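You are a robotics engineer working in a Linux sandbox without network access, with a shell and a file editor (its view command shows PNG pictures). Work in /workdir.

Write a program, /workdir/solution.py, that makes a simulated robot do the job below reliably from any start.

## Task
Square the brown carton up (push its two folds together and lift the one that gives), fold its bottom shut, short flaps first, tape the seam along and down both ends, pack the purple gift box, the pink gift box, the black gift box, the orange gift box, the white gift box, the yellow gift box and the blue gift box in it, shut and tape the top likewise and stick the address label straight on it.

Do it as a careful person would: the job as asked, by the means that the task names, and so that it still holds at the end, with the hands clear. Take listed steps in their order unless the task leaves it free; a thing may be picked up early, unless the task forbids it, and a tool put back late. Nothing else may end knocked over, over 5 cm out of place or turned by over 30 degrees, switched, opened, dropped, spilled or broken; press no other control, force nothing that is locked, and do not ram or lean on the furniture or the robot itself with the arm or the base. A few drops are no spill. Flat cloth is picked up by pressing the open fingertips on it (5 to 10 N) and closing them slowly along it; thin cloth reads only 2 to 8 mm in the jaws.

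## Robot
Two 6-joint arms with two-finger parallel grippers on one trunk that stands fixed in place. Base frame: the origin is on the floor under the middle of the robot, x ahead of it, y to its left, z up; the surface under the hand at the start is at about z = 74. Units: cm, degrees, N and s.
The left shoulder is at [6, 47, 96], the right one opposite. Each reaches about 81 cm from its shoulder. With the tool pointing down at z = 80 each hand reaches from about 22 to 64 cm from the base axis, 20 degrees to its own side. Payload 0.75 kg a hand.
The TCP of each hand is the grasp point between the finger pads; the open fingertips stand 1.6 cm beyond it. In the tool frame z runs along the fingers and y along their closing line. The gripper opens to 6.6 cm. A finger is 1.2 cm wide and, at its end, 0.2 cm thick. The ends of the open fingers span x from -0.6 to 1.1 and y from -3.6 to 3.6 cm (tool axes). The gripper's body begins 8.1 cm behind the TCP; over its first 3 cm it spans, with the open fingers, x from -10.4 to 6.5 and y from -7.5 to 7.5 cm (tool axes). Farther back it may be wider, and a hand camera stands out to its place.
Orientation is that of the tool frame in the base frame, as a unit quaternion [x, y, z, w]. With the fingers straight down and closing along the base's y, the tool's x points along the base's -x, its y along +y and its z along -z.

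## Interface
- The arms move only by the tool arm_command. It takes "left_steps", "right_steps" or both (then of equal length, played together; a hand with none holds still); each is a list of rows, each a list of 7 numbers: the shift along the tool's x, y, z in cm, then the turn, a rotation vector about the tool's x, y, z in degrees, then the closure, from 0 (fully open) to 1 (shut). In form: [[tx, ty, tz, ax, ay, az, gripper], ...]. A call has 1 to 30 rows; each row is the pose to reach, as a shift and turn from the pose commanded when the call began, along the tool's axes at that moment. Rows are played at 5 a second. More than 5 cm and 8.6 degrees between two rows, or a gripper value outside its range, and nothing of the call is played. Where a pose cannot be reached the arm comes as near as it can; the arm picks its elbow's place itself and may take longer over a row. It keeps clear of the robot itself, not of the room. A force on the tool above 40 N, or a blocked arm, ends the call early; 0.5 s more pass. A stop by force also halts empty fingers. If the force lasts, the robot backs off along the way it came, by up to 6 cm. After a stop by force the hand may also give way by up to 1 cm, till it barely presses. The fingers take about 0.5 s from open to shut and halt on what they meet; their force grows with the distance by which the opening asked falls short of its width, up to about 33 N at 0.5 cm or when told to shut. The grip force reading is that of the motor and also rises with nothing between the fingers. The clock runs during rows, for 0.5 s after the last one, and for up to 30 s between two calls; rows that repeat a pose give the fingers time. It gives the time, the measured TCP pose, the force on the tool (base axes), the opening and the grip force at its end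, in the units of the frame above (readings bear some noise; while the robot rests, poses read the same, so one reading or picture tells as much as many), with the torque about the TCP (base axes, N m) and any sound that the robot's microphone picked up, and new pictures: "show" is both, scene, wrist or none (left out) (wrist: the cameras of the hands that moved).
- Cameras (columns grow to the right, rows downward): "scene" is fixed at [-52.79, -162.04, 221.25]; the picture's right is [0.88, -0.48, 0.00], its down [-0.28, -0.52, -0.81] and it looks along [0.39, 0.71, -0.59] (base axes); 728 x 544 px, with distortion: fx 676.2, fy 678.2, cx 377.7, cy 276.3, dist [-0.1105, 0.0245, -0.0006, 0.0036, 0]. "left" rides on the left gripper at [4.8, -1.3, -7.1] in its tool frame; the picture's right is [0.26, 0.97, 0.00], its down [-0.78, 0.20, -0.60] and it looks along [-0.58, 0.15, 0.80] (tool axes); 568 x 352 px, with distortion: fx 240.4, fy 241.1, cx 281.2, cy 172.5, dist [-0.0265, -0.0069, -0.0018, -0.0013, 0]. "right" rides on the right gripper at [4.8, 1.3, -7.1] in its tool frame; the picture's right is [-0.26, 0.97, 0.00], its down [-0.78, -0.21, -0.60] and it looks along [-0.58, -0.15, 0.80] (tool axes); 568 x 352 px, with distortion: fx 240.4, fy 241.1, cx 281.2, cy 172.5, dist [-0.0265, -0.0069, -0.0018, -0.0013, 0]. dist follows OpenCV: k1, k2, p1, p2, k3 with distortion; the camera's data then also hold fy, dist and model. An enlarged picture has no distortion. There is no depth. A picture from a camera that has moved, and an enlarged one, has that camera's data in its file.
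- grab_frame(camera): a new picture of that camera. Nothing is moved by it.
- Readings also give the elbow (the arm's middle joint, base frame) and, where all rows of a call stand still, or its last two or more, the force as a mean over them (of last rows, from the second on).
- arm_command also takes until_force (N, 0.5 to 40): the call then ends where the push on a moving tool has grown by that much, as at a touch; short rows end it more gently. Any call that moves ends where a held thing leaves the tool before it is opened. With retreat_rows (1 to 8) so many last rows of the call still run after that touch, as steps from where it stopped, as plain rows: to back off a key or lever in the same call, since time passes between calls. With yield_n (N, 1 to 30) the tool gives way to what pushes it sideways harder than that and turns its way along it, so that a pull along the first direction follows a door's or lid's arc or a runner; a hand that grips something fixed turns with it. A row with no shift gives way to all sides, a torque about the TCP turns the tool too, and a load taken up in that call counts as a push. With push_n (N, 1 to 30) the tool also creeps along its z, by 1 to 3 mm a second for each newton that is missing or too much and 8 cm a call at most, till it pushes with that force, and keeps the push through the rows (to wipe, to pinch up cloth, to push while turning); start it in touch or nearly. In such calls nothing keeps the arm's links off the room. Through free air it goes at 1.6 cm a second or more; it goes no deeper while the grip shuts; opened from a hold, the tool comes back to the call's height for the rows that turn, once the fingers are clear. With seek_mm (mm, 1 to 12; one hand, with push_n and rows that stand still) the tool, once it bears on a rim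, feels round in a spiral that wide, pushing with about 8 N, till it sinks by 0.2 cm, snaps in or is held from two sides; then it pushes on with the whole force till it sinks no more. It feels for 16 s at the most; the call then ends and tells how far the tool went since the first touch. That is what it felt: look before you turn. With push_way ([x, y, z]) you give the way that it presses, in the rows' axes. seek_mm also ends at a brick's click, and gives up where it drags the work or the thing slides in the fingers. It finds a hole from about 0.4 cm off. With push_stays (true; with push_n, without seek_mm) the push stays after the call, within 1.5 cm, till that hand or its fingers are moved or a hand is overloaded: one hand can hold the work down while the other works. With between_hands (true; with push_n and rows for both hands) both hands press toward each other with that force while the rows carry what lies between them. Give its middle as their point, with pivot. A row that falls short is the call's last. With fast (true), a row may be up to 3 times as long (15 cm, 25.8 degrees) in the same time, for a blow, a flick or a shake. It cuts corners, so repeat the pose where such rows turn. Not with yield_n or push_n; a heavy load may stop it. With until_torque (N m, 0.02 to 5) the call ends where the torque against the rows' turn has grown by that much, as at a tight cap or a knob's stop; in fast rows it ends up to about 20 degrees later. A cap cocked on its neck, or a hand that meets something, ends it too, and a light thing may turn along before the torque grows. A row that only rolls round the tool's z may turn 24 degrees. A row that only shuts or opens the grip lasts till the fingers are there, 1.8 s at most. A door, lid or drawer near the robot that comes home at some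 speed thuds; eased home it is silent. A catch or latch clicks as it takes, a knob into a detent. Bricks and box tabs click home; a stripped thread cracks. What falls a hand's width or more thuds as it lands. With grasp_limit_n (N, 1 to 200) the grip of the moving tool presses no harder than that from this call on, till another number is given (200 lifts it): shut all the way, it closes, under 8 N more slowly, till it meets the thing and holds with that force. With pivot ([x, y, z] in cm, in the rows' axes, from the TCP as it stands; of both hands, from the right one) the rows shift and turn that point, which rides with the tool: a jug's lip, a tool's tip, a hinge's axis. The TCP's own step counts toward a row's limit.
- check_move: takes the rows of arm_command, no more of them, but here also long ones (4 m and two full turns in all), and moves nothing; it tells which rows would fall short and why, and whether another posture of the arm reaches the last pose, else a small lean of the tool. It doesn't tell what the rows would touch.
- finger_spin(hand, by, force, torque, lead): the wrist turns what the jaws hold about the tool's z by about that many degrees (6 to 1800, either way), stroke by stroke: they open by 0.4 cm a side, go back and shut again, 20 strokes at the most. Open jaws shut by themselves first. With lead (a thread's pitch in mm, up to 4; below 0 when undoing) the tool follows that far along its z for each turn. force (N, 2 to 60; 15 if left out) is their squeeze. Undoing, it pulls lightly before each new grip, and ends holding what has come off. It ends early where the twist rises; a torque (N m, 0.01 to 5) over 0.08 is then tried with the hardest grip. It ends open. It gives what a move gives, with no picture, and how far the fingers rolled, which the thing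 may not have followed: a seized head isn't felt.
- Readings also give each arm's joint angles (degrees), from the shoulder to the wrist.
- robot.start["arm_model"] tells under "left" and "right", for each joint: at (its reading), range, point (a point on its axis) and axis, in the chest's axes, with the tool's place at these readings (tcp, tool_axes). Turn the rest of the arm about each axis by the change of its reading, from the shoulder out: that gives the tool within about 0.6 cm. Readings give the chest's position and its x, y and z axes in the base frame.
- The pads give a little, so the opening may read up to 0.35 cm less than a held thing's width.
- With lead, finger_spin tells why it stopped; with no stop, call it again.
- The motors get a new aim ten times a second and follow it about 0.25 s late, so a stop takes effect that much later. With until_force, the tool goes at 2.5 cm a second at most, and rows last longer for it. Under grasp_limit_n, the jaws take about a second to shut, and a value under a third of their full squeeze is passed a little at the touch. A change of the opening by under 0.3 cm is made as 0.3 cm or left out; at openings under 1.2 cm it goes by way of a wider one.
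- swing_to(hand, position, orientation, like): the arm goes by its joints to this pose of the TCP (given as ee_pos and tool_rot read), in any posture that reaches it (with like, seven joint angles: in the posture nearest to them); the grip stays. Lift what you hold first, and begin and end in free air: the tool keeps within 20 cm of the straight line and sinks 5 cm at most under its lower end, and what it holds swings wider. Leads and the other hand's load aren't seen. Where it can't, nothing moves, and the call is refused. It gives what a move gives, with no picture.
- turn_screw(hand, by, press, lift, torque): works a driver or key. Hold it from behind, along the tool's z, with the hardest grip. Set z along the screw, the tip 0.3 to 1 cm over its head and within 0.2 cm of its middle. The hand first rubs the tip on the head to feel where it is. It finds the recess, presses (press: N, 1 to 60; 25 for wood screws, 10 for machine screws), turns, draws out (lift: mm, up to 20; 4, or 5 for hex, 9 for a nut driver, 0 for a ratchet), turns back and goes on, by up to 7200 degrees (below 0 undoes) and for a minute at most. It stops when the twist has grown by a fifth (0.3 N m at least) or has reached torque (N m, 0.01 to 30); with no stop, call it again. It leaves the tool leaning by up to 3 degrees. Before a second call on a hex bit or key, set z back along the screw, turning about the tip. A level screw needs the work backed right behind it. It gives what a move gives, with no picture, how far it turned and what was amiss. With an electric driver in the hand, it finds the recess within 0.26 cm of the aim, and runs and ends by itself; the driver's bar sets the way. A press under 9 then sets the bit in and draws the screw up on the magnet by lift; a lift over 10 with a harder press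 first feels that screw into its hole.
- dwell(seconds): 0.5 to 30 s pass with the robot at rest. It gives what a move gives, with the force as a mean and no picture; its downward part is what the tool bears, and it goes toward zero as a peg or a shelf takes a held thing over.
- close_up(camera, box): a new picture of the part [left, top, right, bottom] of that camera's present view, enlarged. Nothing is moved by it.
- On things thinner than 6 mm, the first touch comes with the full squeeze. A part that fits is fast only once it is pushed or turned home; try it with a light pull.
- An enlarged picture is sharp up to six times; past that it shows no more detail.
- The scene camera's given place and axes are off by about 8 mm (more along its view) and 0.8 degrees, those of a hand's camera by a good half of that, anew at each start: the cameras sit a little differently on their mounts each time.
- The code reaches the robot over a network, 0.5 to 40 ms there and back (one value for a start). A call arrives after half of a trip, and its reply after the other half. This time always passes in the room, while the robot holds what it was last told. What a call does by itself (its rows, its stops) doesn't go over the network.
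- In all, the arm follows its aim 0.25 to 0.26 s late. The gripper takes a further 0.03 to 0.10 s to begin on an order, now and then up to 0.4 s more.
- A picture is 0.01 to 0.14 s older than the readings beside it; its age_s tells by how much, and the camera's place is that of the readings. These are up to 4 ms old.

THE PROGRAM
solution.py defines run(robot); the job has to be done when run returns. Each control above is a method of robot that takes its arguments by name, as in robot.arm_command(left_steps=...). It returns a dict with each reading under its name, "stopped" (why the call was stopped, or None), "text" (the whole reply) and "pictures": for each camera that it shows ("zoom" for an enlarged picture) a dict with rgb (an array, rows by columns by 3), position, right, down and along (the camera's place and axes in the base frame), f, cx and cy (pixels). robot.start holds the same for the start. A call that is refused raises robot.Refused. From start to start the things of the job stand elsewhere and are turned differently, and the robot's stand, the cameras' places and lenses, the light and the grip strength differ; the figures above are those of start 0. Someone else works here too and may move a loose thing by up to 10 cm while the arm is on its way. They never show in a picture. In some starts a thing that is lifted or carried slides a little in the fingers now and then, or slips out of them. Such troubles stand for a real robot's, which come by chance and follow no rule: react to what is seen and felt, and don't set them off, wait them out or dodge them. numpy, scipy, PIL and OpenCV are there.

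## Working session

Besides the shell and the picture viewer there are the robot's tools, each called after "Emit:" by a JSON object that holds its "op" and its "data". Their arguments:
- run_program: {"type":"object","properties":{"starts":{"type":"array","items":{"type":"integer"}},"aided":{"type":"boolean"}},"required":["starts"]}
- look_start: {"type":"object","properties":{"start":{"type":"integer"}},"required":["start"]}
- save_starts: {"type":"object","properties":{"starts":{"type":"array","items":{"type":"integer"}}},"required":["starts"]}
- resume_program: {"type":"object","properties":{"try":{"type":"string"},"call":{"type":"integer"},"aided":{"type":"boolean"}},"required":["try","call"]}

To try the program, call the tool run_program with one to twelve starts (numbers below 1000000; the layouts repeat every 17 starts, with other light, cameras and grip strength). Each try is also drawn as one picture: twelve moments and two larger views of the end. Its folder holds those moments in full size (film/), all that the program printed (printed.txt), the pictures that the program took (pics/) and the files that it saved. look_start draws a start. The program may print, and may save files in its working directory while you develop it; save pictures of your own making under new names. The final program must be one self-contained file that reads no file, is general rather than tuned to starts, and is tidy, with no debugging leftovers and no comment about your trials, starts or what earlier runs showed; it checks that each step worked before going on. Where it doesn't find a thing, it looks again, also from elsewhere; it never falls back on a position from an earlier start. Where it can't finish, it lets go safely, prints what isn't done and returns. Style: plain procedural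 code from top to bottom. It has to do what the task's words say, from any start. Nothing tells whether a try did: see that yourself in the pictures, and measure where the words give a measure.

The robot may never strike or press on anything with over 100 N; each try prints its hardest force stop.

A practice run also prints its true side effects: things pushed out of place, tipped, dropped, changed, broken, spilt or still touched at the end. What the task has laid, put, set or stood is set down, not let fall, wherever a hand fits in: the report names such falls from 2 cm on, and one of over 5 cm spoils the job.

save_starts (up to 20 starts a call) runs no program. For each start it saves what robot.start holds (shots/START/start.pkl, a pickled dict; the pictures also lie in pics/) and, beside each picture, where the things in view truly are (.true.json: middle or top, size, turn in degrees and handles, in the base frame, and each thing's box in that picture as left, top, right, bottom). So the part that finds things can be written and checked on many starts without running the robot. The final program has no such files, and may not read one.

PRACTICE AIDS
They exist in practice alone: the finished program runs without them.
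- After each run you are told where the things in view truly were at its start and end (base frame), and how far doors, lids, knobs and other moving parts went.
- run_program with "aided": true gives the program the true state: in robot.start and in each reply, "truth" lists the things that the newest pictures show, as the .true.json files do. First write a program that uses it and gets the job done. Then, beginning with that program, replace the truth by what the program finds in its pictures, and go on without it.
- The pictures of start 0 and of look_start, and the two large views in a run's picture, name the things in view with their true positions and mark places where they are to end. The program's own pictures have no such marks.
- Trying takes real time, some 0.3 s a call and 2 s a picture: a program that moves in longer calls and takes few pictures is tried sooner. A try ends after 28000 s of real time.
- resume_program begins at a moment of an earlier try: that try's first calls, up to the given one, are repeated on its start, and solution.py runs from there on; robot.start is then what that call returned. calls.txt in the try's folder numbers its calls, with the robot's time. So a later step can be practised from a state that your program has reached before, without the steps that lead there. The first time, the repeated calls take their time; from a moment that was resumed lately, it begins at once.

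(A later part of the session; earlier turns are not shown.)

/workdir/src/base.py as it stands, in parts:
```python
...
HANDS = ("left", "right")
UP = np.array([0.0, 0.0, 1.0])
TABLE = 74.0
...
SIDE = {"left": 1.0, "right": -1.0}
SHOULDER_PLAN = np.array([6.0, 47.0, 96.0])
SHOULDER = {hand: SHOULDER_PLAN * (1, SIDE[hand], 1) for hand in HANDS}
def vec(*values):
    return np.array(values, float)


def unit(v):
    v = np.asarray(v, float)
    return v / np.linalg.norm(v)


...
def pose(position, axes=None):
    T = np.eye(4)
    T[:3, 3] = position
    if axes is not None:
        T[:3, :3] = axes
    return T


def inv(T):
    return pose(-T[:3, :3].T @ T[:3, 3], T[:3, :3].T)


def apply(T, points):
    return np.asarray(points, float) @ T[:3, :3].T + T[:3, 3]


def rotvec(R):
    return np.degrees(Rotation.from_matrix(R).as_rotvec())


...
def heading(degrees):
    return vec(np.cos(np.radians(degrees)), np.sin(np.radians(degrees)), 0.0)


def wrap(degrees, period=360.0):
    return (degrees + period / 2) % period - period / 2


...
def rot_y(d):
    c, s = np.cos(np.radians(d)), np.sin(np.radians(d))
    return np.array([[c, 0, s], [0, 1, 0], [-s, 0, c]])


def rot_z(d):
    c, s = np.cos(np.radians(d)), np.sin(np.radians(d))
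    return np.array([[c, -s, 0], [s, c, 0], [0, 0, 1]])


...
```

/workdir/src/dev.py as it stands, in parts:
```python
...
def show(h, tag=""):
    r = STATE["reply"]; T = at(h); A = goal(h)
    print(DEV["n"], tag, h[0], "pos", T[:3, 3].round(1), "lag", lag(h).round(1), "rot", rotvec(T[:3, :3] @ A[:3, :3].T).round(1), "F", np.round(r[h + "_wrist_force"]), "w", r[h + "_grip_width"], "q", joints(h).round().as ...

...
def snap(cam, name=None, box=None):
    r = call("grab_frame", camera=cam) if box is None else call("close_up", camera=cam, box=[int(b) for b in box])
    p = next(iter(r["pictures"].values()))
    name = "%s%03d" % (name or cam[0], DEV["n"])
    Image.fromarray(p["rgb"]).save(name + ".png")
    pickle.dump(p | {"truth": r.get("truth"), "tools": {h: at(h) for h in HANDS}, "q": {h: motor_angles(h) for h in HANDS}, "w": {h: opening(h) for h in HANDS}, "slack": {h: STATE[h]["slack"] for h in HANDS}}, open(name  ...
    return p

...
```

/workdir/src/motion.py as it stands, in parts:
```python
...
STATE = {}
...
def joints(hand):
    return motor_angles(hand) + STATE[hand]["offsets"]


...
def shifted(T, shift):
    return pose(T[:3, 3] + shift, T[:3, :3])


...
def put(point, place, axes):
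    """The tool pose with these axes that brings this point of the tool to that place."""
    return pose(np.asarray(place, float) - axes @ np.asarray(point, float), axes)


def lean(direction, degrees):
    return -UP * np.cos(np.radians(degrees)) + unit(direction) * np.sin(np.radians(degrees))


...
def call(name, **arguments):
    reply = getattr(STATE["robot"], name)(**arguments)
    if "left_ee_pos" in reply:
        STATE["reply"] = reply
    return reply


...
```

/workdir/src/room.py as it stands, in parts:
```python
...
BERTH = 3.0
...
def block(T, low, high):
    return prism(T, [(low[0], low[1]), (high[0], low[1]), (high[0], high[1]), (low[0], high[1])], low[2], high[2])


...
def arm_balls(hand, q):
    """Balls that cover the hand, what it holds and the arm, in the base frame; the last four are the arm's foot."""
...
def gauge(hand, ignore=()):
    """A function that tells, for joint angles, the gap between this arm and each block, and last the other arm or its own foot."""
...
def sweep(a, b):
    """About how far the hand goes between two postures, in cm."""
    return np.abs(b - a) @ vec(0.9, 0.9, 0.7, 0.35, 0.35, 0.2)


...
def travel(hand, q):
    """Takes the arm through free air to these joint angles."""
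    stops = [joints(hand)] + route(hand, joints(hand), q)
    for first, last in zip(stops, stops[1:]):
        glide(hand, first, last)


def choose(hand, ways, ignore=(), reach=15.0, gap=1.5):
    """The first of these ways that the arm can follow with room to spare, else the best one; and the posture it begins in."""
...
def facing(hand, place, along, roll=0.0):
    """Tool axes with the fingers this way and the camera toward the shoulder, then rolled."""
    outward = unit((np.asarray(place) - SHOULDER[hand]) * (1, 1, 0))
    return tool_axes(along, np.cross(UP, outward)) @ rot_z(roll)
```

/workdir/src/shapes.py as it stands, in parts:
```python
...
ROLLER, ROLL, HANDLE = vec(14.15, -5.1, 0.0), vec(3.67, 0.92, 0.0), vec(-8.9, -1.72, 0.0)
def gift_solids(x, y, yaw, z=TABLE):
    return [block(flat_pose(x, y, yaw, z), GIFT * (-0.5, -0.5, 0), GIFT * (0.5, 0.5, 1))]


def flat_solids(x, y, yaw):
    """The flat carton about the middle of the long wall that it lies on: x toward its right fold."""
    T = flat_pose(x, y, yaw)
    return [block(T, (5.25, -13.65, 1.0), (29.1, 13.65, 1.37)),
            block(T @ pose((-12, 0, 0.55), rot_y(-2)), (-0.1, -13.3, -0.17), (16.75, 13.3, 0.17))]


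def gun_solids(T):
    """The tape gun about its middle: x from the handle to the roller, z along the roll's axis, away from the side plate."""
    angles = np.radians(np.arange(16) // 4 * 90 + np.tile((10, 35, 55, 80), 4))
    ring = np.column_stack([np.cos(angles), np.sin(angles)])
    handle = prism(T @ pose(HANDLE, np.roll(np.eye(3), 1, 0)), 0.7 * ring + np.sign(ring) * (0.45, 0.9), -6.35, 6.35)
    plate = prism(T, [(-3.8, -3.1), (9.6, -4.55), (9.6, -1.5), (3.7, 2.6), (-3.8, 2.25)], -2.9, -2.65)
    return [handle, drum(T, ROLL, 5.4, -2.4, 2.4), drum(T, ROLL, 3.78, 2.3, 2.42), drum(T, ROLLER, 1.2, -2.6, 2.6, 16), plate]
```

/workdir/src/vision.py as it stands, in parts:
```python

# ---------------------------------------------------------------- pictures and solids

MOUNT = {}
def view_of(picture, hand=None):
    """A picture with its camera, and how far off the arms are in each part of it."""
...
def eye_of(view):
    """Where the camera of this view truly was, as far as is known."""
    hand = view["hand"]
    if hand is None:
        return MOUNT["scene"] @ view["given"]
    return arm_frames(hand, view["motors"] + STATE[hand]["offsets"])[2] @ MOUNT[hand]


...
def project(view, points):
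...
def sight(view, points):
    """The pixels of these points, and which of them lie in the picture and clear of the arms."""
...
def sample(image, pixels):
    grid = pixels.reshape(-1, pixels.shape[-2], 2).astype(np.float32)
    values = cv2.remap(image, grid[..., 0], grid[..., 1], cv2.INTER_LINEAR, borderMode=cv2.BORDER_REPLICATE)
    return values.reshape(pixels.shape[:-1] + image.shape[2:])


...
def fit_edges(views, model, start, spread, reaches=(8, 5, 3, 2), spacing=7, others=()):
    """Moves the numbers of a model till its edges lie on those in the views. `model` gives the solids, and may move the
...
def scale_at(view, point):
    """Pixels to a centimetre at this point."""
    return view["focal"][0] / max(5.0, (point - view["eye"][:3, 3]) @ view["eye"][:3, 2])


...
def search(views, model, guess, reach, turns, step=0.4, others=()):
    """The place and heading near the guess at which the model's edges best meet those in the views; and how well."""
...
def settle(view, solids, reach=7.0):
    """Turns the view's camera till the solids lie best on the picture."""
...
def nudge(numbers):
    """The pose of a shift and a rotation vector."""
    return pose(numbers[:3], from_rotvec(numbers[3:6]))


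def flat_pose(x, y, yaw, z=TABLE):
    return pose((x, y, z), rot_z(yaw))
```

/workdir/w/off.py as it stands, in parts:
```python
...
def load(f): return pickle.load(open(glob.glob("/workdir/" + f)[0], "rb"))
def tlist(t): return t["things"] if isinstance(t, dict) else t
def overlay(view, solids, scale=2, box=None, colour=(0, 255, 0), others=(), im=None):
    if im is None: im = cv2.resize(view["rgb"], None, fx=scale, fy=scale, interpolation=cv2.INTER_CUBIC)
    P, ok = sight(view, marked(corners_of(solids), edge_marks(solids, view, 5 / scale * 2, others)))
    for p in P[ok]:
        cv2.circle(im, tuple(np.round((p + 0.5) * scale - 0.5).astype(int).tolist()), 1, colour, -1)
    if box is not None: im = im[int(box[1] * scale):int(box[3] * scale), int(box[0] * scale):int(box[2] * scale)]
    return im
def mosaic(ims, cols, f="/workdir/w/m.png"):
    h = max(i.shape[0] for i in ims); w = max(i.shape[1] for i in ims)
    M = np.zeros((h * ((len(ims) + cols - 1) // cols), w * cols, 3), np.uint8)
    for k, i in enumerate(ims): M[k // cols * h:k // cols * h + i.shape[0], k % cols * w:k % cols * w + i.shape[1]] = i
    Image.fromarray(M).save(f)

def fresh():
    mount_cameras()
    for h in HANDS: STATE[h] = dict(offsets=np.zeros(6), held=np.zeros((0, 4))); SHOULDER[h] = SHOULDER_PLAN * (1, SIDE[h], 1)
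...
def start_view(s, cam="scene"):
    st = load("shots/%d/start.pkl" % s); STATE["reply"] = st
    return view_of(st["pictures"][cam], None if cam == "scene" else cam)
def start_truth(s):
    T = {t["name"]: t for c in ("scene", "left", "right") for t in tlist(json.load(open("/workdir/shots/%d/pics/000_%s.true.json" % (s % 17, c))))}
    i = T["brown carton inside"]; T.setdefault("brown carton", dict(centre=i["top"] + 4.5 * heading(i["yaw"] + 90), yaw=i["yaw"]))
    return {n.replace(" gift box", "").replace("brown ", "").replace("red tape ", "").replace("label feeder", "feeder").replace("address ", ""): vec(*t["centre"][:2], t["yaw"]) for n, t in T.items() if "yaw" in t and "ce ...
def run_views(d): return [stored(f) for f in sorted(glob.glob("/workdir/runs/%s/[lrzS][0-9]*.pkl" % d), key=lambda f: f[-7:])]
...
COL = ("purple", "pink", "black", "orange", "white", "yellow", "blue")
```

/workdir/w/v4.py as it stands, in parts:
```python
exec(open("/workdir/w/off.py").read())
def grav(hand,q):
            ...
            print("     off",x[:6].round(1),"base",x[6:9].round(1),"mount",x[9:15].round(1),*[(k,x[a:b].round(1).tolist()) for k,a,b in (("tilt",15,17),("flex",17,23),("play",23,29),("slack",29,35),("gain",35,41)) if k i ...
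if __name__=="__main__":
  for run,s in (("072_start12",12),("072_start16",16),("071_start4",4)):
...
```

```bash
cd /workdir && python3 - <<'E'
s=open("w/off.py").read()
s=s.replace('''    return {n.replace(" gift''','''    i = T["address label"]; T.setdefault("label feeder", dict(centre=i["centre"] + 2.6 * heading(i["yaw"] + 90), yaw=i["yaw"]))
    return {n.replace(" gift''')
open("w/off.py","w").write(s)
E
time python3 w/v4.py
```

```text
12 left base share 0.69 rms tip/far/deg [0.12 0.12 0.23] med [0.08 0.1  0.23]
     off [ 0.4  0.3 -0.5 -1.3  0.4  0.6] base [-0.2 -0.1 -0.1] mount [-0.1 -0.1  0.7 -0.4  0.3  0. ]
12 left tilt flex play slack gain share 0.73 rms tip/far/deg [0.1  0.09 0.2 ] med [0.07 0.07 0.18]
     off [ 0.4 -0.3 -0.3 -1.3  0.5  0.7] base [-0.  -0.1 -0.2] mount [-0.1 -0.1  0.7 -0.5  0.3  0. ] ('tilt', [0.1, 0.1]) ('flex', [0.0, 0.2, 0.2, 0.1, -0.4, -0.2]) ('play', [0.0, -0.1, -0.1, 0.0, 0.1, 0.1]) ('slack', [-0.0, -0.1, -0.1, -0.0, -0.1, -0.1]) ('gain', [0.1, 0.1, 0.1, -0.1, 0.1, -0.0])
12 right base share 0.73 rms tip/far/deg [0.13 0.15 0.24] med [0.09 0.11 0.15]
     off [-0.1 -0.2  0.1  0.1  1.1  2.5] base [ 0.5  0.1 -0.2] mount [-0.1  0.3 -1.  -0.1 -0.8  0.2]
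12 right tilt flex play slack gain share 0.81 rms tip/far/deg [0.12 0.13 0.2 ] med [0.11 0.11 0.13]
     off [ 0.  -0.5  0.4  0.   1.   2.6] base [0.5 0.  0.3] mount [-0.1  0.1 -0.6 -0.1 -0.9  0.2] ('tilt', [0.0, 0.0]) ('flex', [0.0, 0.2, -0.1, 0.3, -0.1, 0.0]) ('play', [0.0, -0.2, 0.2, 0.1, 0.1, 0.1]) ('slack', [0.1, -0.1, -0.1, -0.2, -0.1, -0.1]) ('gain', [-0.0, 0.4, 0.1, 0.0, -0.0, 0.0])
16 left base share 0.67 rms tip/far/deg [0.12 0.14 0.27] med [0.1  0.11 0.29]
     off [-0.3  0.1 -0.4  0.3 -2.1  1.5] base [-1.1 -0.1  0. ] mount [-0.2  0.2 -0.2 -0.2  0.3 -0.2]
16 left tilt flex play slack gain share 0.68 rms tip/far/deg [0.11 0.11 0.25] med [0.1  0.06 0.19]
     off [-0.1  0.1 -0.7  0.4 -2.   1.6] base [-1.  0.  0.] mount [-0.2  0.2 -0.3 -0.3  0.2 -0.2] ('tilt', [0.0, 0.0]) ('flex', [0.0, 0.2, 0.3, 0.3, -0.3, 0.3]) ('play', [0.0, 0.0, -0.3, -0.1, -0.0, 0.1]) ('slack', [0.0, -0.0, -0.1, -0.1, -0.0, -0.0]) ('gain', [-0.4, -0.3, 0.1, -0.1, 0.0, -0.1])
16 right base share 0.76 rms tip/far/deg [0.13 0.12 0.29] med [0.1  0.1  0.25]
     off [ 0.2 -0.4 -0.1 -0.7  1.1  0.8] base [ 0.1  0.1 -0.3] mount [-0.5  0.3  0.9 -0.2  0.1  0.6]
16 right tilt flex play slack gain share 0.78 rms tip/far/deg [0.13 0.11 0.25] med [0.08 0.06 0.21]
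     off [ 0.2 -0.2 -0.1 -0.7  0.9  0.9] base [ 0.2 -0.1 -0.1] mount [-0.3  0.3  0.8 -0.2 -0.   0.5] ('tilt', [0.1, 0.2]) ('flex', [0.0, 0.2, -0.0, 0.2, -0.5, -0.1]) ('play', [0.0, -0.1, -0.1, 0.2, 0.2, -0.2]) ('slack', [0.0, -0.1, -0.1, 0.1, 0.0, -0.1]) ('gain', [-0.3, 0.3, 0.2, 0.4, -0.0, 0.1])
4 left base share 0.77 rms tip/far/deg [0.1  0.09 0.2 ] med [0.09 0.09 0.16]
     off [ 0.   0.2 -0.6 -0.3 -0.2 -0.3] base [-0.4 -0.  -0.1] mount [-0.1  0.1  0.4 -0.1 -0.2 -0. ]
4 left tilt flex play slack gain share 0.78 rms tip/far/deg [0.09 0.08 0.18] med [0.08 0.06 0.14]
     off [ 0.  -0.1 -0.4 -0.3 -0.2 -0.3] base [-0.4 -0.   0. ] mount [-0.   0.1  0.4 -0.1 -0.2 -0. ] ('tilt', [0.1, 0.2]) ('flex', [0.0, 0.2, -0.0, -0.3, -0.4, -0.1]) ('play', [0.0, -0.1, -0.2, 0.1, 0.0, -0.1]) ('slack', [0.0, -0.0, -0.0, -0.0, 0.0, -0.1]) ('gain', [0.0, -0.2, 0.0, -0.0, -0.1, 0.0])
4 right base share 0.76 rms tip/far/deg [0.15 0.16 0.26] med [0.1  0.11 0.22]
     off [-0.3 -0.1  0.6  1.3  0.3  1.5] base [ 0.5 -0.2  0.2] mount [0.6 0.5 0.  0.4 0.3 0.3]
4 right tilt flex play slack gain share 0.75 rms tip/far/deg [0.17 0.16 0.2 ] med [0.09 0.08 0.18]
     off [-0.4  0.3  0.4  1.4  0.1  1.4] base [ 0.3 -0.2  0.1] mount [0.5 0.5 0.  0.4 0.4 0.4] ('tilt', [0.1, -0.4]) ('flex', [0.0, -0.2, -0.2, -0.3, 0.0, 0.1]) ('play', [0.0, 0.1, 0.2, 0.1, -0.0, 0.1]) ('slack', [-0.0, 0.0, 0.0, -0.1, 0.0, -0.0]) ('gain', [-0.1, -0.0, -0.3, -0.0, -0.2, -0.0])
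real	0m21.739s
user	0m36.221s
sys	0m0.530s
```

```bash
cd /workdir
cat > w/v5.py <<'E'
exec(open("/workdir/w/off.py").read())
def true_views(s, V):
    T=start_truth(s)
    for v in V:
        for t in tlist(v.get("truth") or []):
            if t["name"]=="red tape gun": T["gun"]=vec(*t["centre"][:2],t["yaw"])
    S=[x for n in COL for x in gift_solids(*T[n])]+flat_solids(*T["carton"])
    Z=[v for v in V if not v["hand"]]; g=Z[0]["given"]
    def model(x):
        for v in Z: v["eye"]=g@nudge(x)@inv(g)@v["given"]
        return S
    fit_edges(Z[:1],model,np.zeros(6),[1,1,1.5,1,1,1],(14,10,7,5,3,2),3); x0=np.r_[(inv(g)@Z[0]["eye"])[:3,3],rotvec((inv(g)@Z[0]["eye"])[:3,:3])]
    fit_edges(Z,model,x0,[1,1,1.5,1,1,1],(6,4,3,2),5)
    for v in V:
        if v["hand"]:
            settle(v,S); e1=v["eye"].copy()
            def m(x): v["eye"]=e1@nudge(x); return S
            v["share"]=fit_edges([v],m,np.zeros(6),[1.2,1.2,1.2,3,3,3],(7,5,3,2),5)[2]
    return T
def all_sets():
    for s in range(17):
        fresh(); V=[start_view(s,c) for c in ("scene","left","right")]
        for d in glob.glob("/workdir/runs/07[12]_start%d"%s): V+=run_views(d.split("/")[-1])
        yield s,V
if __name__=="__main__":
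    D={}
    for s,V in all_sets():
        T=true_views(s,V); D[s]=(T,[v["eye"] for v in V])
    pickle.dump(D,open("/workdir/w/eyes.pkl","wb"))
E
python3 w/v5.py; cat > w/v6.py <<'E'
exec(open("/workdir/w/v5.py").read().split('if __name__')[0])
D=pickle.load(open("/workdir/w/eyes.pkl","rb"))
ring=np.array([(x,y,3.8) for x in np.linspace(-2,2,5) for y in np.linspace(-2,2,5)])
F={n:[] for n in COL+("carton","handle","feeder","label")}; ims=[]; refs=[]
for s,V in all_sets():
    T,E=D[s]
    for v,e in zip(V,E):
        v["eye"]=e
        def med(P):
            p,ok=sight(v,P); return np.median(sample(v["rgb"],p[ok][None])[0],0)+4. if ok.mean()>0.5 or ok.sum()>60 else None
        ref=med(np.array([(x,y,74) for x in range(28,58,2) for y in range(-46,46,2)]))
        if ref is None: continue
        refs.append(np.log(ref/ref[1]))
        for n in F:
            if n in COL: P=apply(flat_pose(*T[n]),ring)
            elif n=="carton": P=apply(flat_pose(*T[n]),ring*(5,4,0.3)+(8,0,0))
            elif n=="handle":
                if "gun" not in T: continue
                P=apply(flat_pose(*T["gun"]),ring*(2,.3,1.18)+(-9,-1.7,0))
            elif n=="label": P=apply(flat_pose(*T[n]),ring*(1.5,2,1.97))
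            else: P=apply(flat_pose(*T[n]),ring*(2.4,.3,1.95)+(0,4.6,0))
            c=med(P)
            if c is None: continue
            d=np.log(c/ref); F[n].append([d[0]-d[1],d[2]-d[1],d.mean()])
    if s in (3,4,12,13):
        for v in V:
            if v.get("file","") [:1]=="z" and len(ims)<[0,2,4,6,8][(3,4,12,13).index(s)+1]:
                for n in ("feeder","gun"):
                    if n in T and sight(v,vec(*T[n][:2],78))[1][0]:
                        S=[block(flat_pose(*T[n]),(-6,-4.3,0),(6,5.9,7.4)),block(flat_pose(*T["label"],81.5),(-3.8,-5.7,-.02),(3.8,5.7,0))] if n=="feeder" else gun_solids(flat_pose(*T[n],76.9))
                        c=project(v,vec(*T[n][:2],78))[0]; a=np.clip(c-(220,150),0,(728-440,544-300)).astype(int)
                        ims.append(overlay(v,S,1)[a[1]:a[1]+300,a[0]:a[0]+440])
print("table",np.percentile(refs,[2,50,98],axis=0).round(2).tolist())
for n,f in F.items(): print(n,len(f),*[np.percentile(np.array(f)[:,k],[10,30,50,70,90]).round(2).tolist() for k in range(3)])
mosaic(ims[:8],4)
E
python3 w/v6.py
```

```text
Traceback (most recent call last):
  File "/workdir/w/v5.py", line 28, in <module>
    T=true_views(s,V); D[s]=(T,[v["eye"] for v in V])
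  File "/workdir/w/v5.py", line 3, in true_views
    T=start_truth(s)
  File "<string>", line 33, in start_truth
KeyError: 'brown carton inside'
Traceback (most recent call last):
  File "/workdir/w/v6.py", line 2, in <module>
    D=pickle.load(open("/workdir/w/eyes.pkl","rb"))
                  ~~~~^^^^^^^^^^^^^^^^^^^^^^^^^^^^
FileNotFoundError: [Errno 2] No such file or directory: '/workdir/w/eyes.pkl'
```

View /workdir/w/m.png

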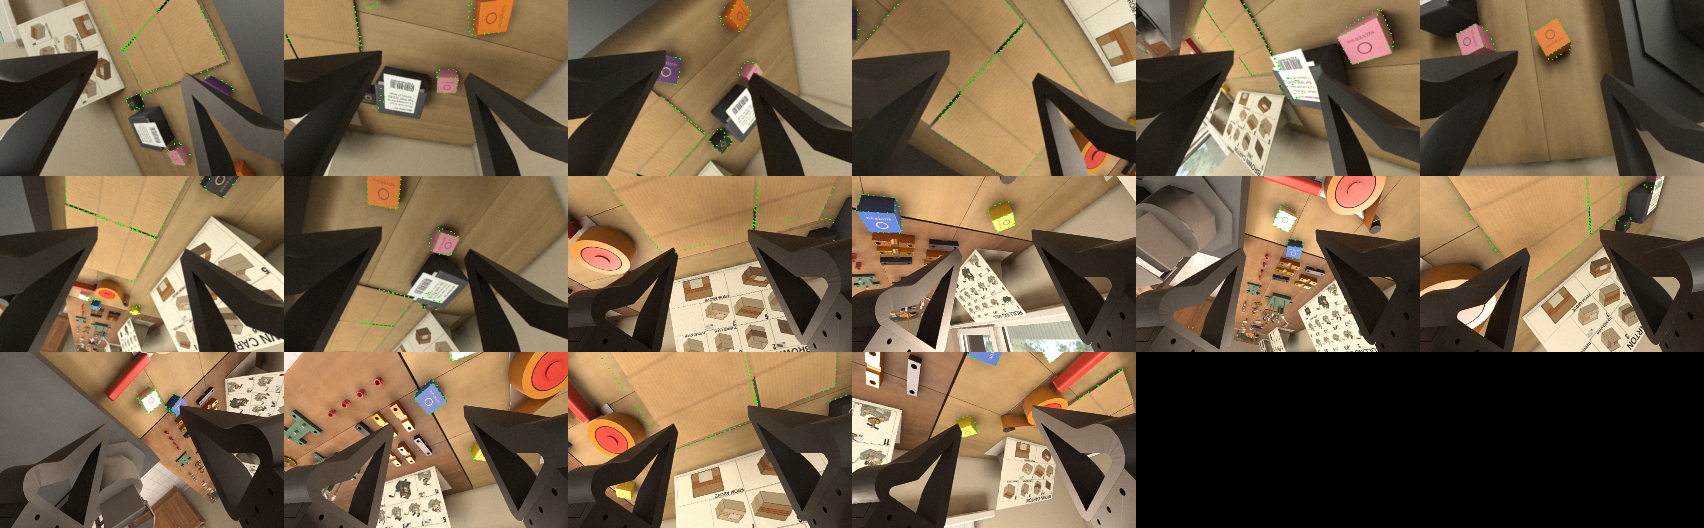

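```bash
cd /workdir && rm -f w/m.png && python3 - <<'E'
s=open("w/off.py").read()
s=s.replace('''    i = T["brown carton inside"]; T.setdefault("brown carton", dict(centre=i["top"] + 4.5 * heading(i["yaw"] + 90), yaw=i["yaw"]))
''','''    if "brown carton" not in T:
        n, off = next((n, o) for n, o in (("brown carton back wall", 17), ("brown carton left wall", -3.5)) if n in T)
        yaw = np.degrees(np.arctan2(*T[n]["axis"][1::-1])) + 90 - 360
        T["brown carton"] = dict(centre=T[n]["centre"] - off * heading(yaw), yaw=wrap(yaw))
''').replace('''    i = T["address label"]; T.setdefault("label feeder", dict(centre=i["centre"] + 2.6 * heading(i["yaw"] + 90), yaw=i["yaw"]))
''','''    for a, b, k in (("address label", "label feeder", 2.6), ("label feeder", "address label", -2.6)):
        if a in T: T.setdefault(b, dict(centre=T[a]["centre"] + k * heading(T[a]["yaw"] + 90), yaw=T[a]["yaw"]))
''')
open("w/off.py","w").write(s)
E
python3 - <<'E'
exec(open("/workdir/w/off.py").read())
for s in range(17):
    T=start_truth(s); print(s,T["carton"].round(),[n for n in COL+("feeder","gun") if n not in T], T.get("gun"), T.get("feeder",vec(0)).round())
E
python3 w/v5.py && python3 w/v6.py
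```

```text
0 [ 34.   3. -77.] ['gun'] None [ 51.  31. -94.]
1 [ 41.  -0. -88.] [] [ 41.3 -39.7   7. ] [  60.   25. -123.]
2 [ 35.  10. -87.] ['gun'] None [  47.   34. -102.]
3 [ 45.   8. -90.] ['gun'] None [ 59.  31. -90.]
4 [ 50.   2. -90.] ['gun'] None [ 64.  26. -90.]
5 [ 40.   2. -90.] ['gun'] None [ 54.  26. -90.]
6 [ 45.   2. -90.] [] [ 45.6 -37.6   2. ] [ 59.  26. -90.]
7 [ 35.   5. -91.] [] [ 45.7 -32.9  30. ] [ 60.  28. -67.]
8 [ 39.   2. -80.] ['gun'] None [ 68.  26. -71.]
9 [ 32.   3. -70.] ['gun'] None [ 51.  27. -53.]
10 [ 38.   1. -74.] [] [ 43.3 -33.9  -6. ] [ 62.  28. -77.]
11 [ 35.  12. -68.] ['gun'] None [ 53.  35. -83.]
12 [ 35.   8. -90.] [] [ 35.6 -32.6   2. ] [ 49.  31. -90.]
13 [ 35.  12. -95.] [] [ 39.9 -24.3  -6. ] [ 57.  33. -81.]
14 [ 46.   3. -89.] ['gun'] None [ 65.  26. -79.]
15 [ 41.  12. -63.] ['gun'] None [ 63.  27. -52.]
16 [ 42.  14. -99.] ['gun'] None [ 65.  30. -97.]
table [[0.12, 0.0, -0.44], [0.2, 0.0, -0.35], [0.31, 0.0, -0.23]]
purple 82 [-0.02, 0.13, 0.19, 0.24, 0.27] [0.05, 0.76, 0.86, 0.92, 0.96] [-0.53, -0.37, -0.29, -0.18, -0.01]
pink 81 [-0.08, 0.04, 0.16, 0.2, 0.24] [0.02, 0.4, 0.42, 0.44, 0.45] [-0.11, 0.17, 0.26, 0.35, 0.45]
black 97 [-0.18, -0.16, -0.14, -0.12, -0.06] [0.14, 0.23, 0.27, 0.29, 0.31] [-1.21, -0.95, -0.88, -0.69, -0.45]
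orange 75 [0.08, 0.3, 0.36, 0.43, 0.46] [-0.63, -0.57, -0.5, -0.31, -0.08] [-0.49, -0.31, -0.19, -0.12, -0.0]
white 74 [-0.27, -0.23, -0.19, -0.17, -0.13] [0.23, 0.26, 0.31, 0.34, 0.39] [0.3, 0.38, 0.46, 0.58, 0.68]
yellow 66 [-0.25, -0.2, -0.17, -0.14, -0.09] [-0.52, -0.25, 0.01, 0.13, 0.25] [0.15, 0.28, 0.34, 0.44, 0.56]
blue 67 [-0.5, -0.43, -0.37, -0.33, -0.24] [0.57, 0.68, 0.74, 0.82, 0.87] [-0.17, -0.01, 0.06, 0.12, 0.25]
carton 109 [-0.02, -0.01, 0.0, 0.01, 0.02] [-0.03, -0.01, -0.01, 0.0, 0.01] [-0.03, 0.01, 0.05, 0.08, 0.16]
handle 44 [-0.05, 0.28, 0.42, 0.51, 0.62] [0.16, 0.2, 0.23, 0.24, 0.27] [-0.18, -0.06, -0.0, 0.15, 0.36]
feeder 88 [-0.25, -0.22, -0.19, -0.17, -0.09] [0.13, 0.28, 0.31, 0.33, 0.35] [-0.9, -0.68, -0.57, -0.46, -0.26]
label 91 [-0.21, -0.19, -0.18, -0.16, -0.13] [0.23, 0.26, 0.28, 0.3, 0.33] [0.15, 0.33, 0.42, 0.47, 0.58]
```

View /workdir/w/m.png

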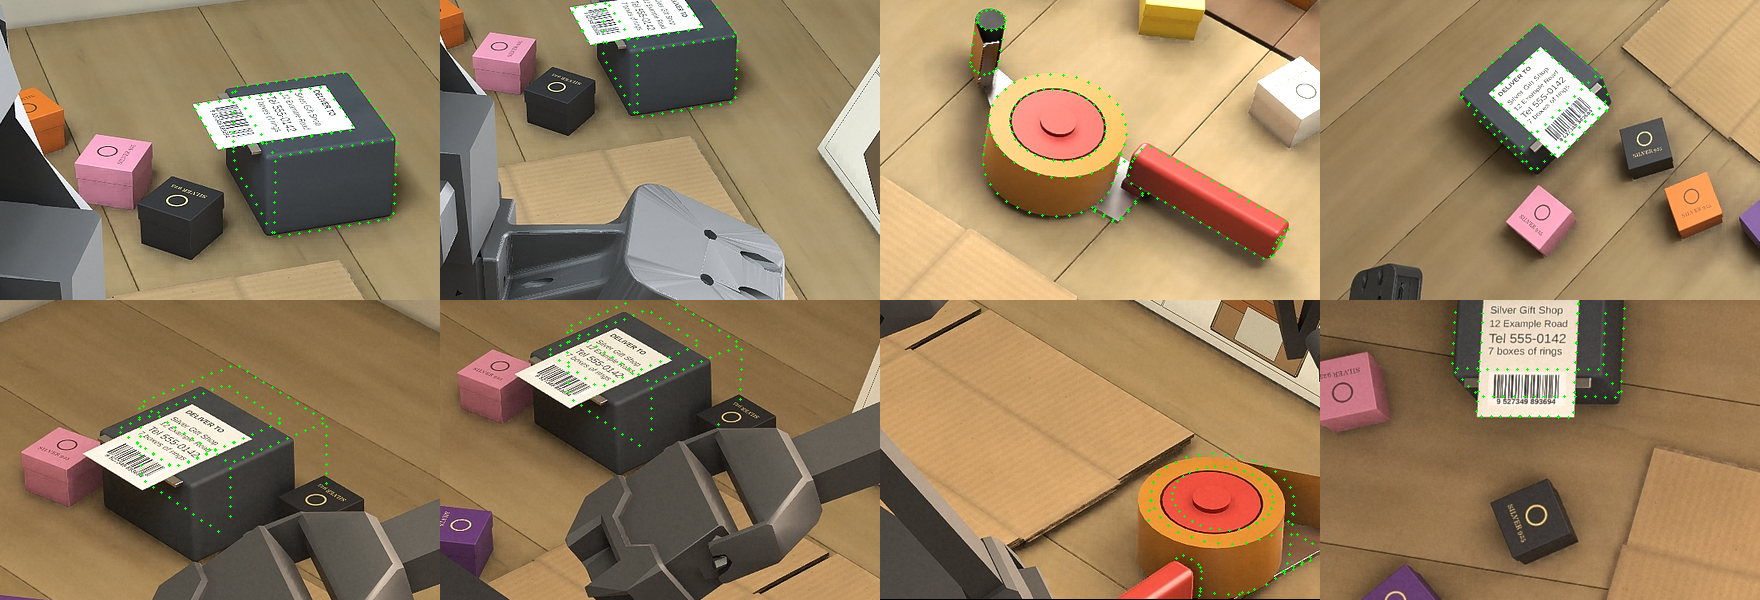

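```bash
cd /workdir && python3 - <<'E'
s=open("w/v5.py").read()
s=s.replace('''    fit_edges(Z[:1],model,np.zeros(6),[1,1,1.5,1,1,1],(14,10,7,5,3,2),3);''','''    p,sc=search(Z[:1],lambda x,y,w:[q+(x,y,0) for q in S[:7]],vec(0,0,0),5,[0],0.3); Z[0]["eye"]=shifted(Z[0]["eye"],-p)
    fit_edges(Z[:1],model,np.zeros(6),[1,1,1.5,1,1,1],(4,4,3,2),3);''')
open("w/v5.py","w").write(s)
E
python3 w/v5.py; cat > w/v7.py <<'E'
exec(open("/workdir/w/v5.py").read().split('if __name__')[0])
D=pickle.load(open("/workdir/w/eyes.pkl","rb"))
def easel(x,y,yaw,w=42,h=32,l=25): return [block(flat_pose(x,y,yaw)@pose((0,0,0),rot_y(l)),(0,-w/2,0),(0.3,w/2,h))]
ims=[]
for s,V in all_sets():
    if s not in (13,4,16,3): continue
    T,E=D[s]
    for v,e in zip(V,E): v["eye"]=e
    Z=[v for v in V if v.get("file","x")[0]=="S"]
    best=max(((search(Z,lambda x,y,a:easel(x,y,a,w,h,l),vec(68,-3,0),12,range(-18,19,3),0.8),w,h,l) for w in (38,41,44) for h in (30,34,38) for l in (20,30)),key=lambda r:r[0][1])
    W=Z+[v for v in V if v["hand"]]
    x,e,sh=fit_edges(Z,lambda x:easel(*x),np.r_[best[0][0],best[1:]],[2,2,3,3,3,8],(10,8,5,3,2))
    x,e,sh=fit_edges(W,lambda x:easel(*x),x,[2,2,3,3,3,8],(6,5,3,2))
    print(s,best,x,e,sh); c=project(Z[0],vec(x[0]+6,x[1],88))[0]; a=np.clip(c-(150,130),0,999).astype(int)
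    ims.append(overlay(Z[0],easel(*x),1)[a[1]:a[1]+260,a[0]:a[0]+300])
mosaic(ims,4)
E
python3 w/v7.py
```

```text
3 ((array([69.6, -7. ,  0. ]), np.float32(0.68448466)), 41, 30, 30) [69.35 -7.03  0.08 42.2  30.39 28.  ] [0.12 0.06 0.27 0.11 0.08 0.42] 0.8736462093862816
4 ((array([ 74.4, -11.8,   0. ]), np.float32(0.676859)), 41, 30, 30) [ 74.71 -12.21   0.43  42.46  29.83  27.32] [0.04 0.03 0.16 0.06 0.07 0.22] 0.7291523087525844
13 ((array([68. ,  3.4,  3. ]), np.float32(0.67852)), 41, 30, 30) [68.2   3.81  2.53 42.17 30.44 28.86] [0.09 0.07 0.24 0.1  0.27 0.97] 0.969811320754717
16 ((array([ 62.4,  -1.4, -15. ]), np.float32(0.6892972)), 41, 30, 30) [ 62.59  -1.09 -15.57  42.29  30.41  28.63] [0.03 0.02 0.1  0.04 0.05 0.13] 0.7020648967551623
```

```bash
cd /workdir && cat >> src/shapes.py <<'E'


def lying_gun_solids(x, y, yaw):
    return gun_solids(flat_pose(x, y, yaw, TABLE + 2.9))


def feeder_solids(x, y, yaw):
    """The feeder, and the label that it offers toward its -y."""
    T = flat_pose(x, y, yaw)
    return [block(T, (-5.9, -5.0, 0), (5.9, 5.8, 7.3)), block(T, (-3.8, -8.3, 7.48), (3.8, 3.1, 7.5))]


def easel_solids(x, y, yaw):
    return [block(flat_pose(x, y, yaw) @ pose((0, 0, 0), rot_y(28.5)), (0, -21.1, 0), (0.3, 21.1, 30.3))]
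E
cat > src/survey.py <<'E'


# ---------------------------------------------------------------- looking and finding

GIFTS = ("purple", "pink", "black", "orange", "white", "yellow", "blue")
MODELS = dict({name: gift_solids for name in GIFTS}, carton=flat_solids, gun=lying_gun_solids, feeder=feeder_solids, easel=easel_solids)
PLACES = {}
GREY = vec(-0.18, 0.28)
TINTS = dict(purple=(0.19, 0.86, -0.3), pink=(0.18, 0.42, 0.2), black=(-0.15, 0.27, -1.0), orange=(0.42, -0.55, -0.25),
             white=(-0.19, 0.3, 0.4), yellow=(-0.13, -0.6, 0.2), blue=(-0.4, 0.8, -0.1), red=(0.65, 0.2, -0.2))
PLAN = np.stack(np.meshgrid(np.arange(18, 82, 0.5), np.arange(-62, 60, 0.5), [0.0], indexing="ij"), -1)[:, :, 0]


def look(hand):
    return view_of(call("grab_frame", camera=hand)["pictures"][hand], hand)


def zoom(point, radius):
    """An enlarged picture of the scene camera around this point."""
    whole = dict(STATE["scene"], eye=eye_of(STATE["scene"]))
    size = vec(*whole["rgb"].shape[1::-1])
    half = np.minimum(size / size[1] * radius * scale_at(whole, point), size / 2 - 1)
    middle = np.clip(project(whole, point)[0], half, size - 1 - half)
    box = np.round([middle - half, middle + half]).astype(int).ravel().tolist()
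    return view_of(call("close_up", camera="scene", box=box)["pictures"]["zoom"])


def peek(hand, target, bearing=0.0, tilt=15.0, roll=0.0, distance=30.0):
    """Aims the hand's camera at the target, leaning `tilt` toward a bearing counted from the shoulder's, and takes a picture."""
    outward = np.degrees(np.arctan2(*(target - SHOULDER[hand])[[1, 0]]))
    ways = []
    for share, more, further in [(s, m, f) for s, m in ((1, 0), (0.6, 0), (0.6, 15), (0.3, 30), (0, 45)) for f in (0, -5, 6)]:
        along = unit(lean(heading(outward + bearing * SIDE[hand]), tilt * share) + heading(outward) * np.tan(np.radians(more)))
        point = MOUNT[hand][:3, 3] + unit((-0.25, 0, 1)) * (distance + further)
        ways.append([put(point, target, facing(hand, target, along, roll * SIDE[hand]))])
    travel(hand, choose(hand, ways, reach=8.0, gap=BERTH)[1])
    return look(hand)


def stand_aside(hand, points):
    """Parks the arm where it hides the fewest of these points from the scene camera."""
    eye, gaps = eye_of(STATE["scene"])[:3, 3], gauge(hand)
    lines = (points - eye) / np.linalg.norm(points - eye, axis=1)[:, None]

    def cost(q):
        balls = arm_balls(hand, q)
        centres = balls[:, :3] - eye
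        covered = ((centres ** 2).sum(1) - (lines @ centres.T) ** 2 < balls[:, 3] ** 2).any(1)
        return covered.mean() + sweep(joints(hand), q) / 2000

    parks = [vec(waist, shoulder, pitch - shoulder, 0, 175 - pitch, 0) for waist in (-30, -10, 10, 35)
             for shoulder in (-50, -25, 0) for pitch in (60, 80, 100)]
    travel(hand, min((q for q in parks if gaps(q).min() > BERTH), key=cost, default=joints(hand)))


def tints_of(view):
    """For each pixel its redness, blueness and lightness, set against the table's."""
    if "tints" not in view:
        logs = np.log(cv2.GaussianBlur(view["rgb"].astype(np.float32), (0, 0), 1.0) + 4)
        tints = np.dstack([logs[..., 0] - logs[..., 1], logs[..., 2] - logs[..., 1], logs.mean(2)])
        pixels, seen = sight(view, PLAN[14:90:2, 28:-20:2].reshape(-1, 3) + TABLE * UP)
        table = sample(tints, pixels[None])[0][seen] if seen.sum() > 50 else tints[::9, ::9].reshape(-1, 3)
        brown = (table[:, 0] > 0.07) & (table[:, 1] < -0.15)
        view["tints"] = tints - (np.median(table[brown], 0) if brown.sum() > 20 else vec(0.2, -0.35, np.median(table[:, 2])))
    return view["tints"]


def likeness(tints, colour):
    """How much these tints look like the colour, from 0 to 1; a colour may show paler or deeper."""
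    hue, light = np.array(TINTS[colour][:2]) - GREY, TINTS[colour][2]
    depth = np.clip((tints[..., :2] - GREY) @ hue / (hue @ hue), 0.7 if colour == "orange" else 0.55, 1.7)[..., None]
    off = (tints[..., :2] - GREY - depth * hue) / (0.06 + 0.08 * depth * np.linalg.norm(hue))
    return np.exp(-0.5 * ((off ** 2).sum(-1) + ((tints[..., 2] - light) / (0.5 if hue @ hue > 0.01 else 0.33)) ** 2))


def colour_plans(views, colours, heights):
    """For each colour a plan of the table: how much of it the views show at these heights."""
    sums, counts = np.zeros((len(colours),) + PLAN.shape[:2]), 0.5
    for view in views:
        for height in heights:
            pixels, seen = sight(view, PLAN.reshape(-1, 3) + (TABLE + height) * UP)
            tints, seen = sample(tints_of(view), pixels.reshape(PLAN.shape[:2] + (2,))), seen.reshape(PLAN.shape[:2])
            sums, counts = sums + np.array([likeness(tints, colour) for colour in colours]) * seen, counts + seen
    return {colour: cv2.GaussianBlur(plan / counts, (0, 0), 2.0) for colour, plan in zip(colours, sums)}


def on_plan(plan, points):
    return sample(plan, ((np.asarray(points, float)[..., :2] - PLAN[0, 0, :2]) / 0.5)[..., None, ::-1])[..., 0]


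def peaks(plan, count):
    """The places of the highest peaks of a plan."""
    plan, found = plan.copy(), []
    while len(found) < count and plan.max() > 0.12:
        found.append(PLAN[np.unravel_index(plan.argmax(), plan.shape)])
        plan[np.linalg.norm(PLAN - found[-1], axis=2) < 4.5] = 0
    return found


def seeing(views, place):
    return [view for view in views if sight(view, vec(*place[:2], TABLE + 3))[1][0]]


def find_gifts(views, names, within=True):
    """The places of those of these gift boxes that show clearly, within a part of the plan."""
    plans, spots = colour_plans(views, names, (1.0, 2.3, 3.6)), []
    for name in names:
        contrast = (plans[name] - 0.8 * cv2.GaussianBlur(plans[name], (0, 0), 9.0)) * within
        spots += [spot for spot in peaks(contrast, 4) if all(np.linalg.norm(spot - known) > 2 for known in spots)]
    boxes = [search(seeing(views, spot), gift_solids, spot, 2.0, range(0, 90, 9), 0.35) for spot in spots if seeing(views, spot)]
    merits = [(score + 0.5 * on_plan(plans[name], place[None])[0], name, place) for place, score in boxes for name in names
              if score > 0.36 and on_plan(plans[name], place[None])[0] > 0.15]
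    found = {}
    for _, name, place in sorted(merits, key=lambda item: -item[0]):
        if name not in found and all(np.hypot(*(place - known)[:2]) > 4.5 for known in found.values()):
            found[name] = place
    return found


def find_by_colour(views, model, patches, heights, within=True):
    """The place of a thing that has these coloured patches (colour, x, y) on it, or None."""
    plans, yaws = colour_plans(views, sorted({patch[0] for patch in patches}), heights), np.arange(-180, 180, 10)
    maps = np.array([np.mean([on_plan(plans[colour], PLAN + rot_z(yaw) @ (x, y, 0)) for colour, x, y in patches], 0) for yaw in yaws])
    best = None, 0.25
    for spot in peaks(maps.max(0) * within, 3):
        yaw = yaws[np.argmax([on_plan(plan, spot[None])[0] for plan in maps])]
        if seeing(views, spot):
            best = max(best, search(seeing(views, spot), model, vec(*spot[:2], yaw), 3.0, range(-15, 16, 3)), key=lambda item: item[1])
    return best[0]


def find_by_outline(views, model, guess, reach, turns):
    """The place of a large thing, or None."""
    rough = search(views, model, guess, reach, range(-turns, turns + 1, 3), 1.0)[0]
    place, score = search(views, model, rough, 1.6, range(-3, 4))
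    return place if score > 0.1 else None


def find_things(views):
    """Notes the places of the things that are not yet known, as far as they show."""
    found = find_gifts(views, GIFTS) if any(name not in PLACES for name in GIFTS) else {}
    if "carton" not in PLACES:
        found["carton"] = find_by_outline(views, flat_solids, vec(40, 7, -85), 16, 36)
    if "easel" not in PLACES:
        found["easel"] = find_by_outline(views, easel_solids, vec(69, -4, 0), 15, 24)
    if "gun" not in PLACES:
        patches = [("red", x, HANDLE[1]) for x in (-13, -9, -5)] + [("red", *ROLL[:2]), ("orange", 8.2, 1), ("orange", 3.7, 5.4)]
        found["gun"] = find_by_colour(views, lying_gun_solids, patches, (3.0, 4.2))
    if "feeder" not in PLACES:
        patches = [("white", x, y) for x in (-2.6, 2.6) for y in (-7, -2.5, 2)] + [("black", -4.9, 1), ("black", 4.9, 1), ("black", 0, 4.5)]
        found["feeder"] = find_by_colour(views, feeder_solids, patches, (7.4,))
    PLACES.update({name: place for name, place in found.items() if place is not None and name not in PLACES})


def solids_at(places):
    return [solid for name, place in places.items() for solid in MODELS[name](*place)]


def calibrate(views):
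    """Fits the arms' offsets, the cameras' mounts and the things' places to all views at once. Gives the share of edges met."""
    mounts, scene = dict(MOUNT), views[0]["given"]

    def model(x):
        MOUNT["scene"] = scene @ nudge(x[:6]) @ inv(scene)
        for hand, numbers in zip(HANDS, x[6:36].reshape(2, 15)):
            STATE[hand]["offsets"], MOUNT[hand] = numbers[:6], mounts[hand] @ nudge(numbers[9:])
            SHOULDER[hand] = SHOULDER_PLAN * (1, SIDE[hand], 1) + numbers[6:9]
        for view in views:
            view["eye"] = eye_of(view)
        PLACES.update(zip(list(PLACES), x[36:].reshape(-1, 3)))
        return solids_at(PLACES)

    arm = [0.4, 0.4, 0.6, 1.5, 1.5, 1.8, 0.6, 0.4, 0.3, 0.4, 0.4, 0.7, 0.6, 0.6, 0.6]
    return fit_edges(views, model, np.concatenate([np.zeros(36), *PLACES.values()]),
                     [0.8, 0.8, 1.5, 0.8, 0.8, 0.8] + arm * 2 + [3, 3, 5] * len(PLACES), (7, 7, 5, 3, 2))[2]
E
echo src/base.py src/motion.py src/room.py src/vision.py src/shapes.py src/survey.py > parts.txt
cat > w/v8.py <<'E'
exec(open("/workdir/w/v5.py").read().split('if __name__')[0])
import time
D=pickle.load(open("/workdir/w/eyes.pkl","rb"))
_s=search
def report(T,tag):
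    out=[]
    for n in MODELS:
        if n not in PLACES: out.append(n+":MISSING")
        elif n in T:
            d=PLACES[n]-T[n]; d[2]=wrap(d[2],90 if n in GIFTS else 360)
            if np.hypot(*d[:2])>1.2 or abs(d[2])>7: out.append("%s:%s"%(n,d.round(1)))
    print(tag,*out,"| gun",PLACES.get("gun"),"easel",PLACES.get("easel"))
for s,V in all_sets():
    T,E=D[s]
    for v,e in zip(V,E): v["eye"]=e
    for tag,W in (("scene",V[:1]),("zoom",[v for v in V if v.get("file","x")[0]=="z"][:3]),("wrist",[v for v in V if v["hand"]][2::4])):
        if not W: continue
        PLACES.clear(); t=time.time(); find_things(W); report(T,"%d %s %.0fs"%(s,tag,time.time()-t))
E
python3 w/v8.py
```

```text
0 scene 2s purple:MISSING pink:MISSING black:MISSING feeder:MISSING | gun [ 34.7 -33.7  -6. ] easel [59.6 -5.  -3. ]
1 scene 2s feeder:MISSING | gun [ 41.2 -39.8   7. ] easel [65.4 -7.   3. ]
2 scene 2s white:[35.6 26.6 38. ] feeder:[  32.1  -96.  -153. ] | gun [ 45.7 -30.    0. ] easel [65.6  0.  -2. ]
3 scene 2s pink:MISSING black:MISSING orange:MISSING | gun [ 45.7 -32.3   1. ] easel [69.4 -6.6  0. ]
3 zoom 5s purple:MISSING pink:MISSING orange:MISSING | gun [ 45.7 -32.6   4. ] easel [69.2 -6.8 -1. ]
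3 wrist 2s purple:MISSING orange:MISSING white:[ 25.5  80.  -32. ] yellow:MISSING gun:MISSING | gun None easel [69.8 -7.  -1. ]
4 scene 2s white:MISSING yellow:MISSING blue:MISSING gun:MISSING feeder:MISSING | gun None easel [ 74.4 -12.    0. ]
4 zoom 4s yellow:MISSING feeder:MISSING easel:MISSING | gun [ 50.7 -37.7   3. ] easel None
4 wrist 8s white:MISSING yellow:MISSING | gun [ 50.5 -37.5   3. ] easel [ 74. -12.   0.]
5 scene 2s black:MISSING white:[-10.5  -5.7  -4. ] yellow:MISSING feeder:[ 30.1 -48.4 -75. ] | gun [ 40.3 -37.6   3. ] easel [ 64.4 -12.    0. ]
6 scene 2s black:[-0.3 -0.1 -8. ] white:MISSING feeder:MISSING | gun [ 45.8 -37.3   1. ] easel [ 69.8 -11.6  -1. ]
7 scene 2s white:[ 14.8  84.  -30. ] | gun [ 45.8 -32.8  30. ] easel [65.  -4.6  0. ]
8 scene 2s black:MISSING feeder:[ -0.6  -1.6 -84. ] | gun [ 46.2 -33.9  10. ] easel [ 63.4 -16.6 -10. ]
9 scene 2s black:MISSING orange:[ 36.3 -60.6 -44. ] blue:MISSING gun:MISSING feeder:[ 32.9 -43.  152. ] | gun None easel [ 66.6 -11.6   6. ]
9 zoom 4s white:[ 13.3  73.2 -14. ] blue:MISSING easel:MISSING | gun [ 41.5 -35.   10. ] easel None
9 wrist 1s purple:MISSING pink:MISSING orange:MISSING white:MISSING yellow:MISSING blue:MISSING carton:[8.3 3.2 1.1] gun:MISSING | gun None easel [ 67.4 -12.4   4. ]
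10 scene 2s pink:[ 0.1  0.  -9. ] orange:MISSING feeder:MISSING | gun [ 43.3 -33.8  -6. ] easel [ 71.  -12.4   0. ]
11 scene 2s purple:MISSING pink:MISSING orange:[ 1.  -0.1 18. ] white:[15.3 88.4 21. ] | gun [ 39.2 -31.5   7. ] easel [66.6  5.6  5. ]
12 scene 2s purple:MISSING black:MISSING white:[ 45.6 -18.6   8. ] carton:[2.9 0.5 0. ] | gun [ 35.5 -32.7   7. ] easel [59.6 -6.4 -2. ]
12 zoom 4s black:MISSING white:[25.7 81.4  8. ] carton:[ 3.3  0.1 -2. ] gun:[   5.6    4.2 -138. ] easel:MISSING | gun [  41.2  -28.4 -136. ] easel None
12 wrist 10s purple:MISSING black:MISSING white:MISSING | gun [ 35.3 -32.6   2. ] easel [59.4 -7.4  1. ]
13 scene 2s pink:MISSING white:[21.8 71.4 27. ] gun:MISSING | gun None easel [68.4  4.   2. ]
13 zoom 4s easel:MISSING | gun [ 39.9 -24.2  -7. ] easel None
13 wrist 1s purple:MISSING pink:MISSING orange:MISSING white:[26.8 72.2 27. ] blue:MISSING gun:MISSING | gun None easel [68.4  3.6  2. ]
14 scene 1s purple:[ 0.   0.3 10. ] orange:[ 15.5 -82.2  32. ] | gun [ 46.2 -33.3  -3. ] easel [70.  -7.4 -4. ]
15 scene 2s pink:MISSING | gun [ 45.1 -30.4 -23. ] easel [69.4 -6.2  4. ]
16 scene 2s black:MISSING white:MISSING yellow:MISSING gun:MISSING feeder:MISSING | gun None easel [ 62.6  -1.  -15. ]
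16 zoom 4s pink:MISSING black:MISSING white:[-21.1  -8.5  44. ] yellow:MISSING | gun [ 37.8 -24.4   0. ] easel [ 62.6  -1.  -15. ]
16 wrist 8s pink:MISSING black:MISSING orange:[  11.9 -106.6  -20. ] white:MISSING feeder:[ -1.2  -1.7 -80. ] | gun [ 37.5 -24.1   0. ] easel [ 62.4  -1.4 -14. ]
```

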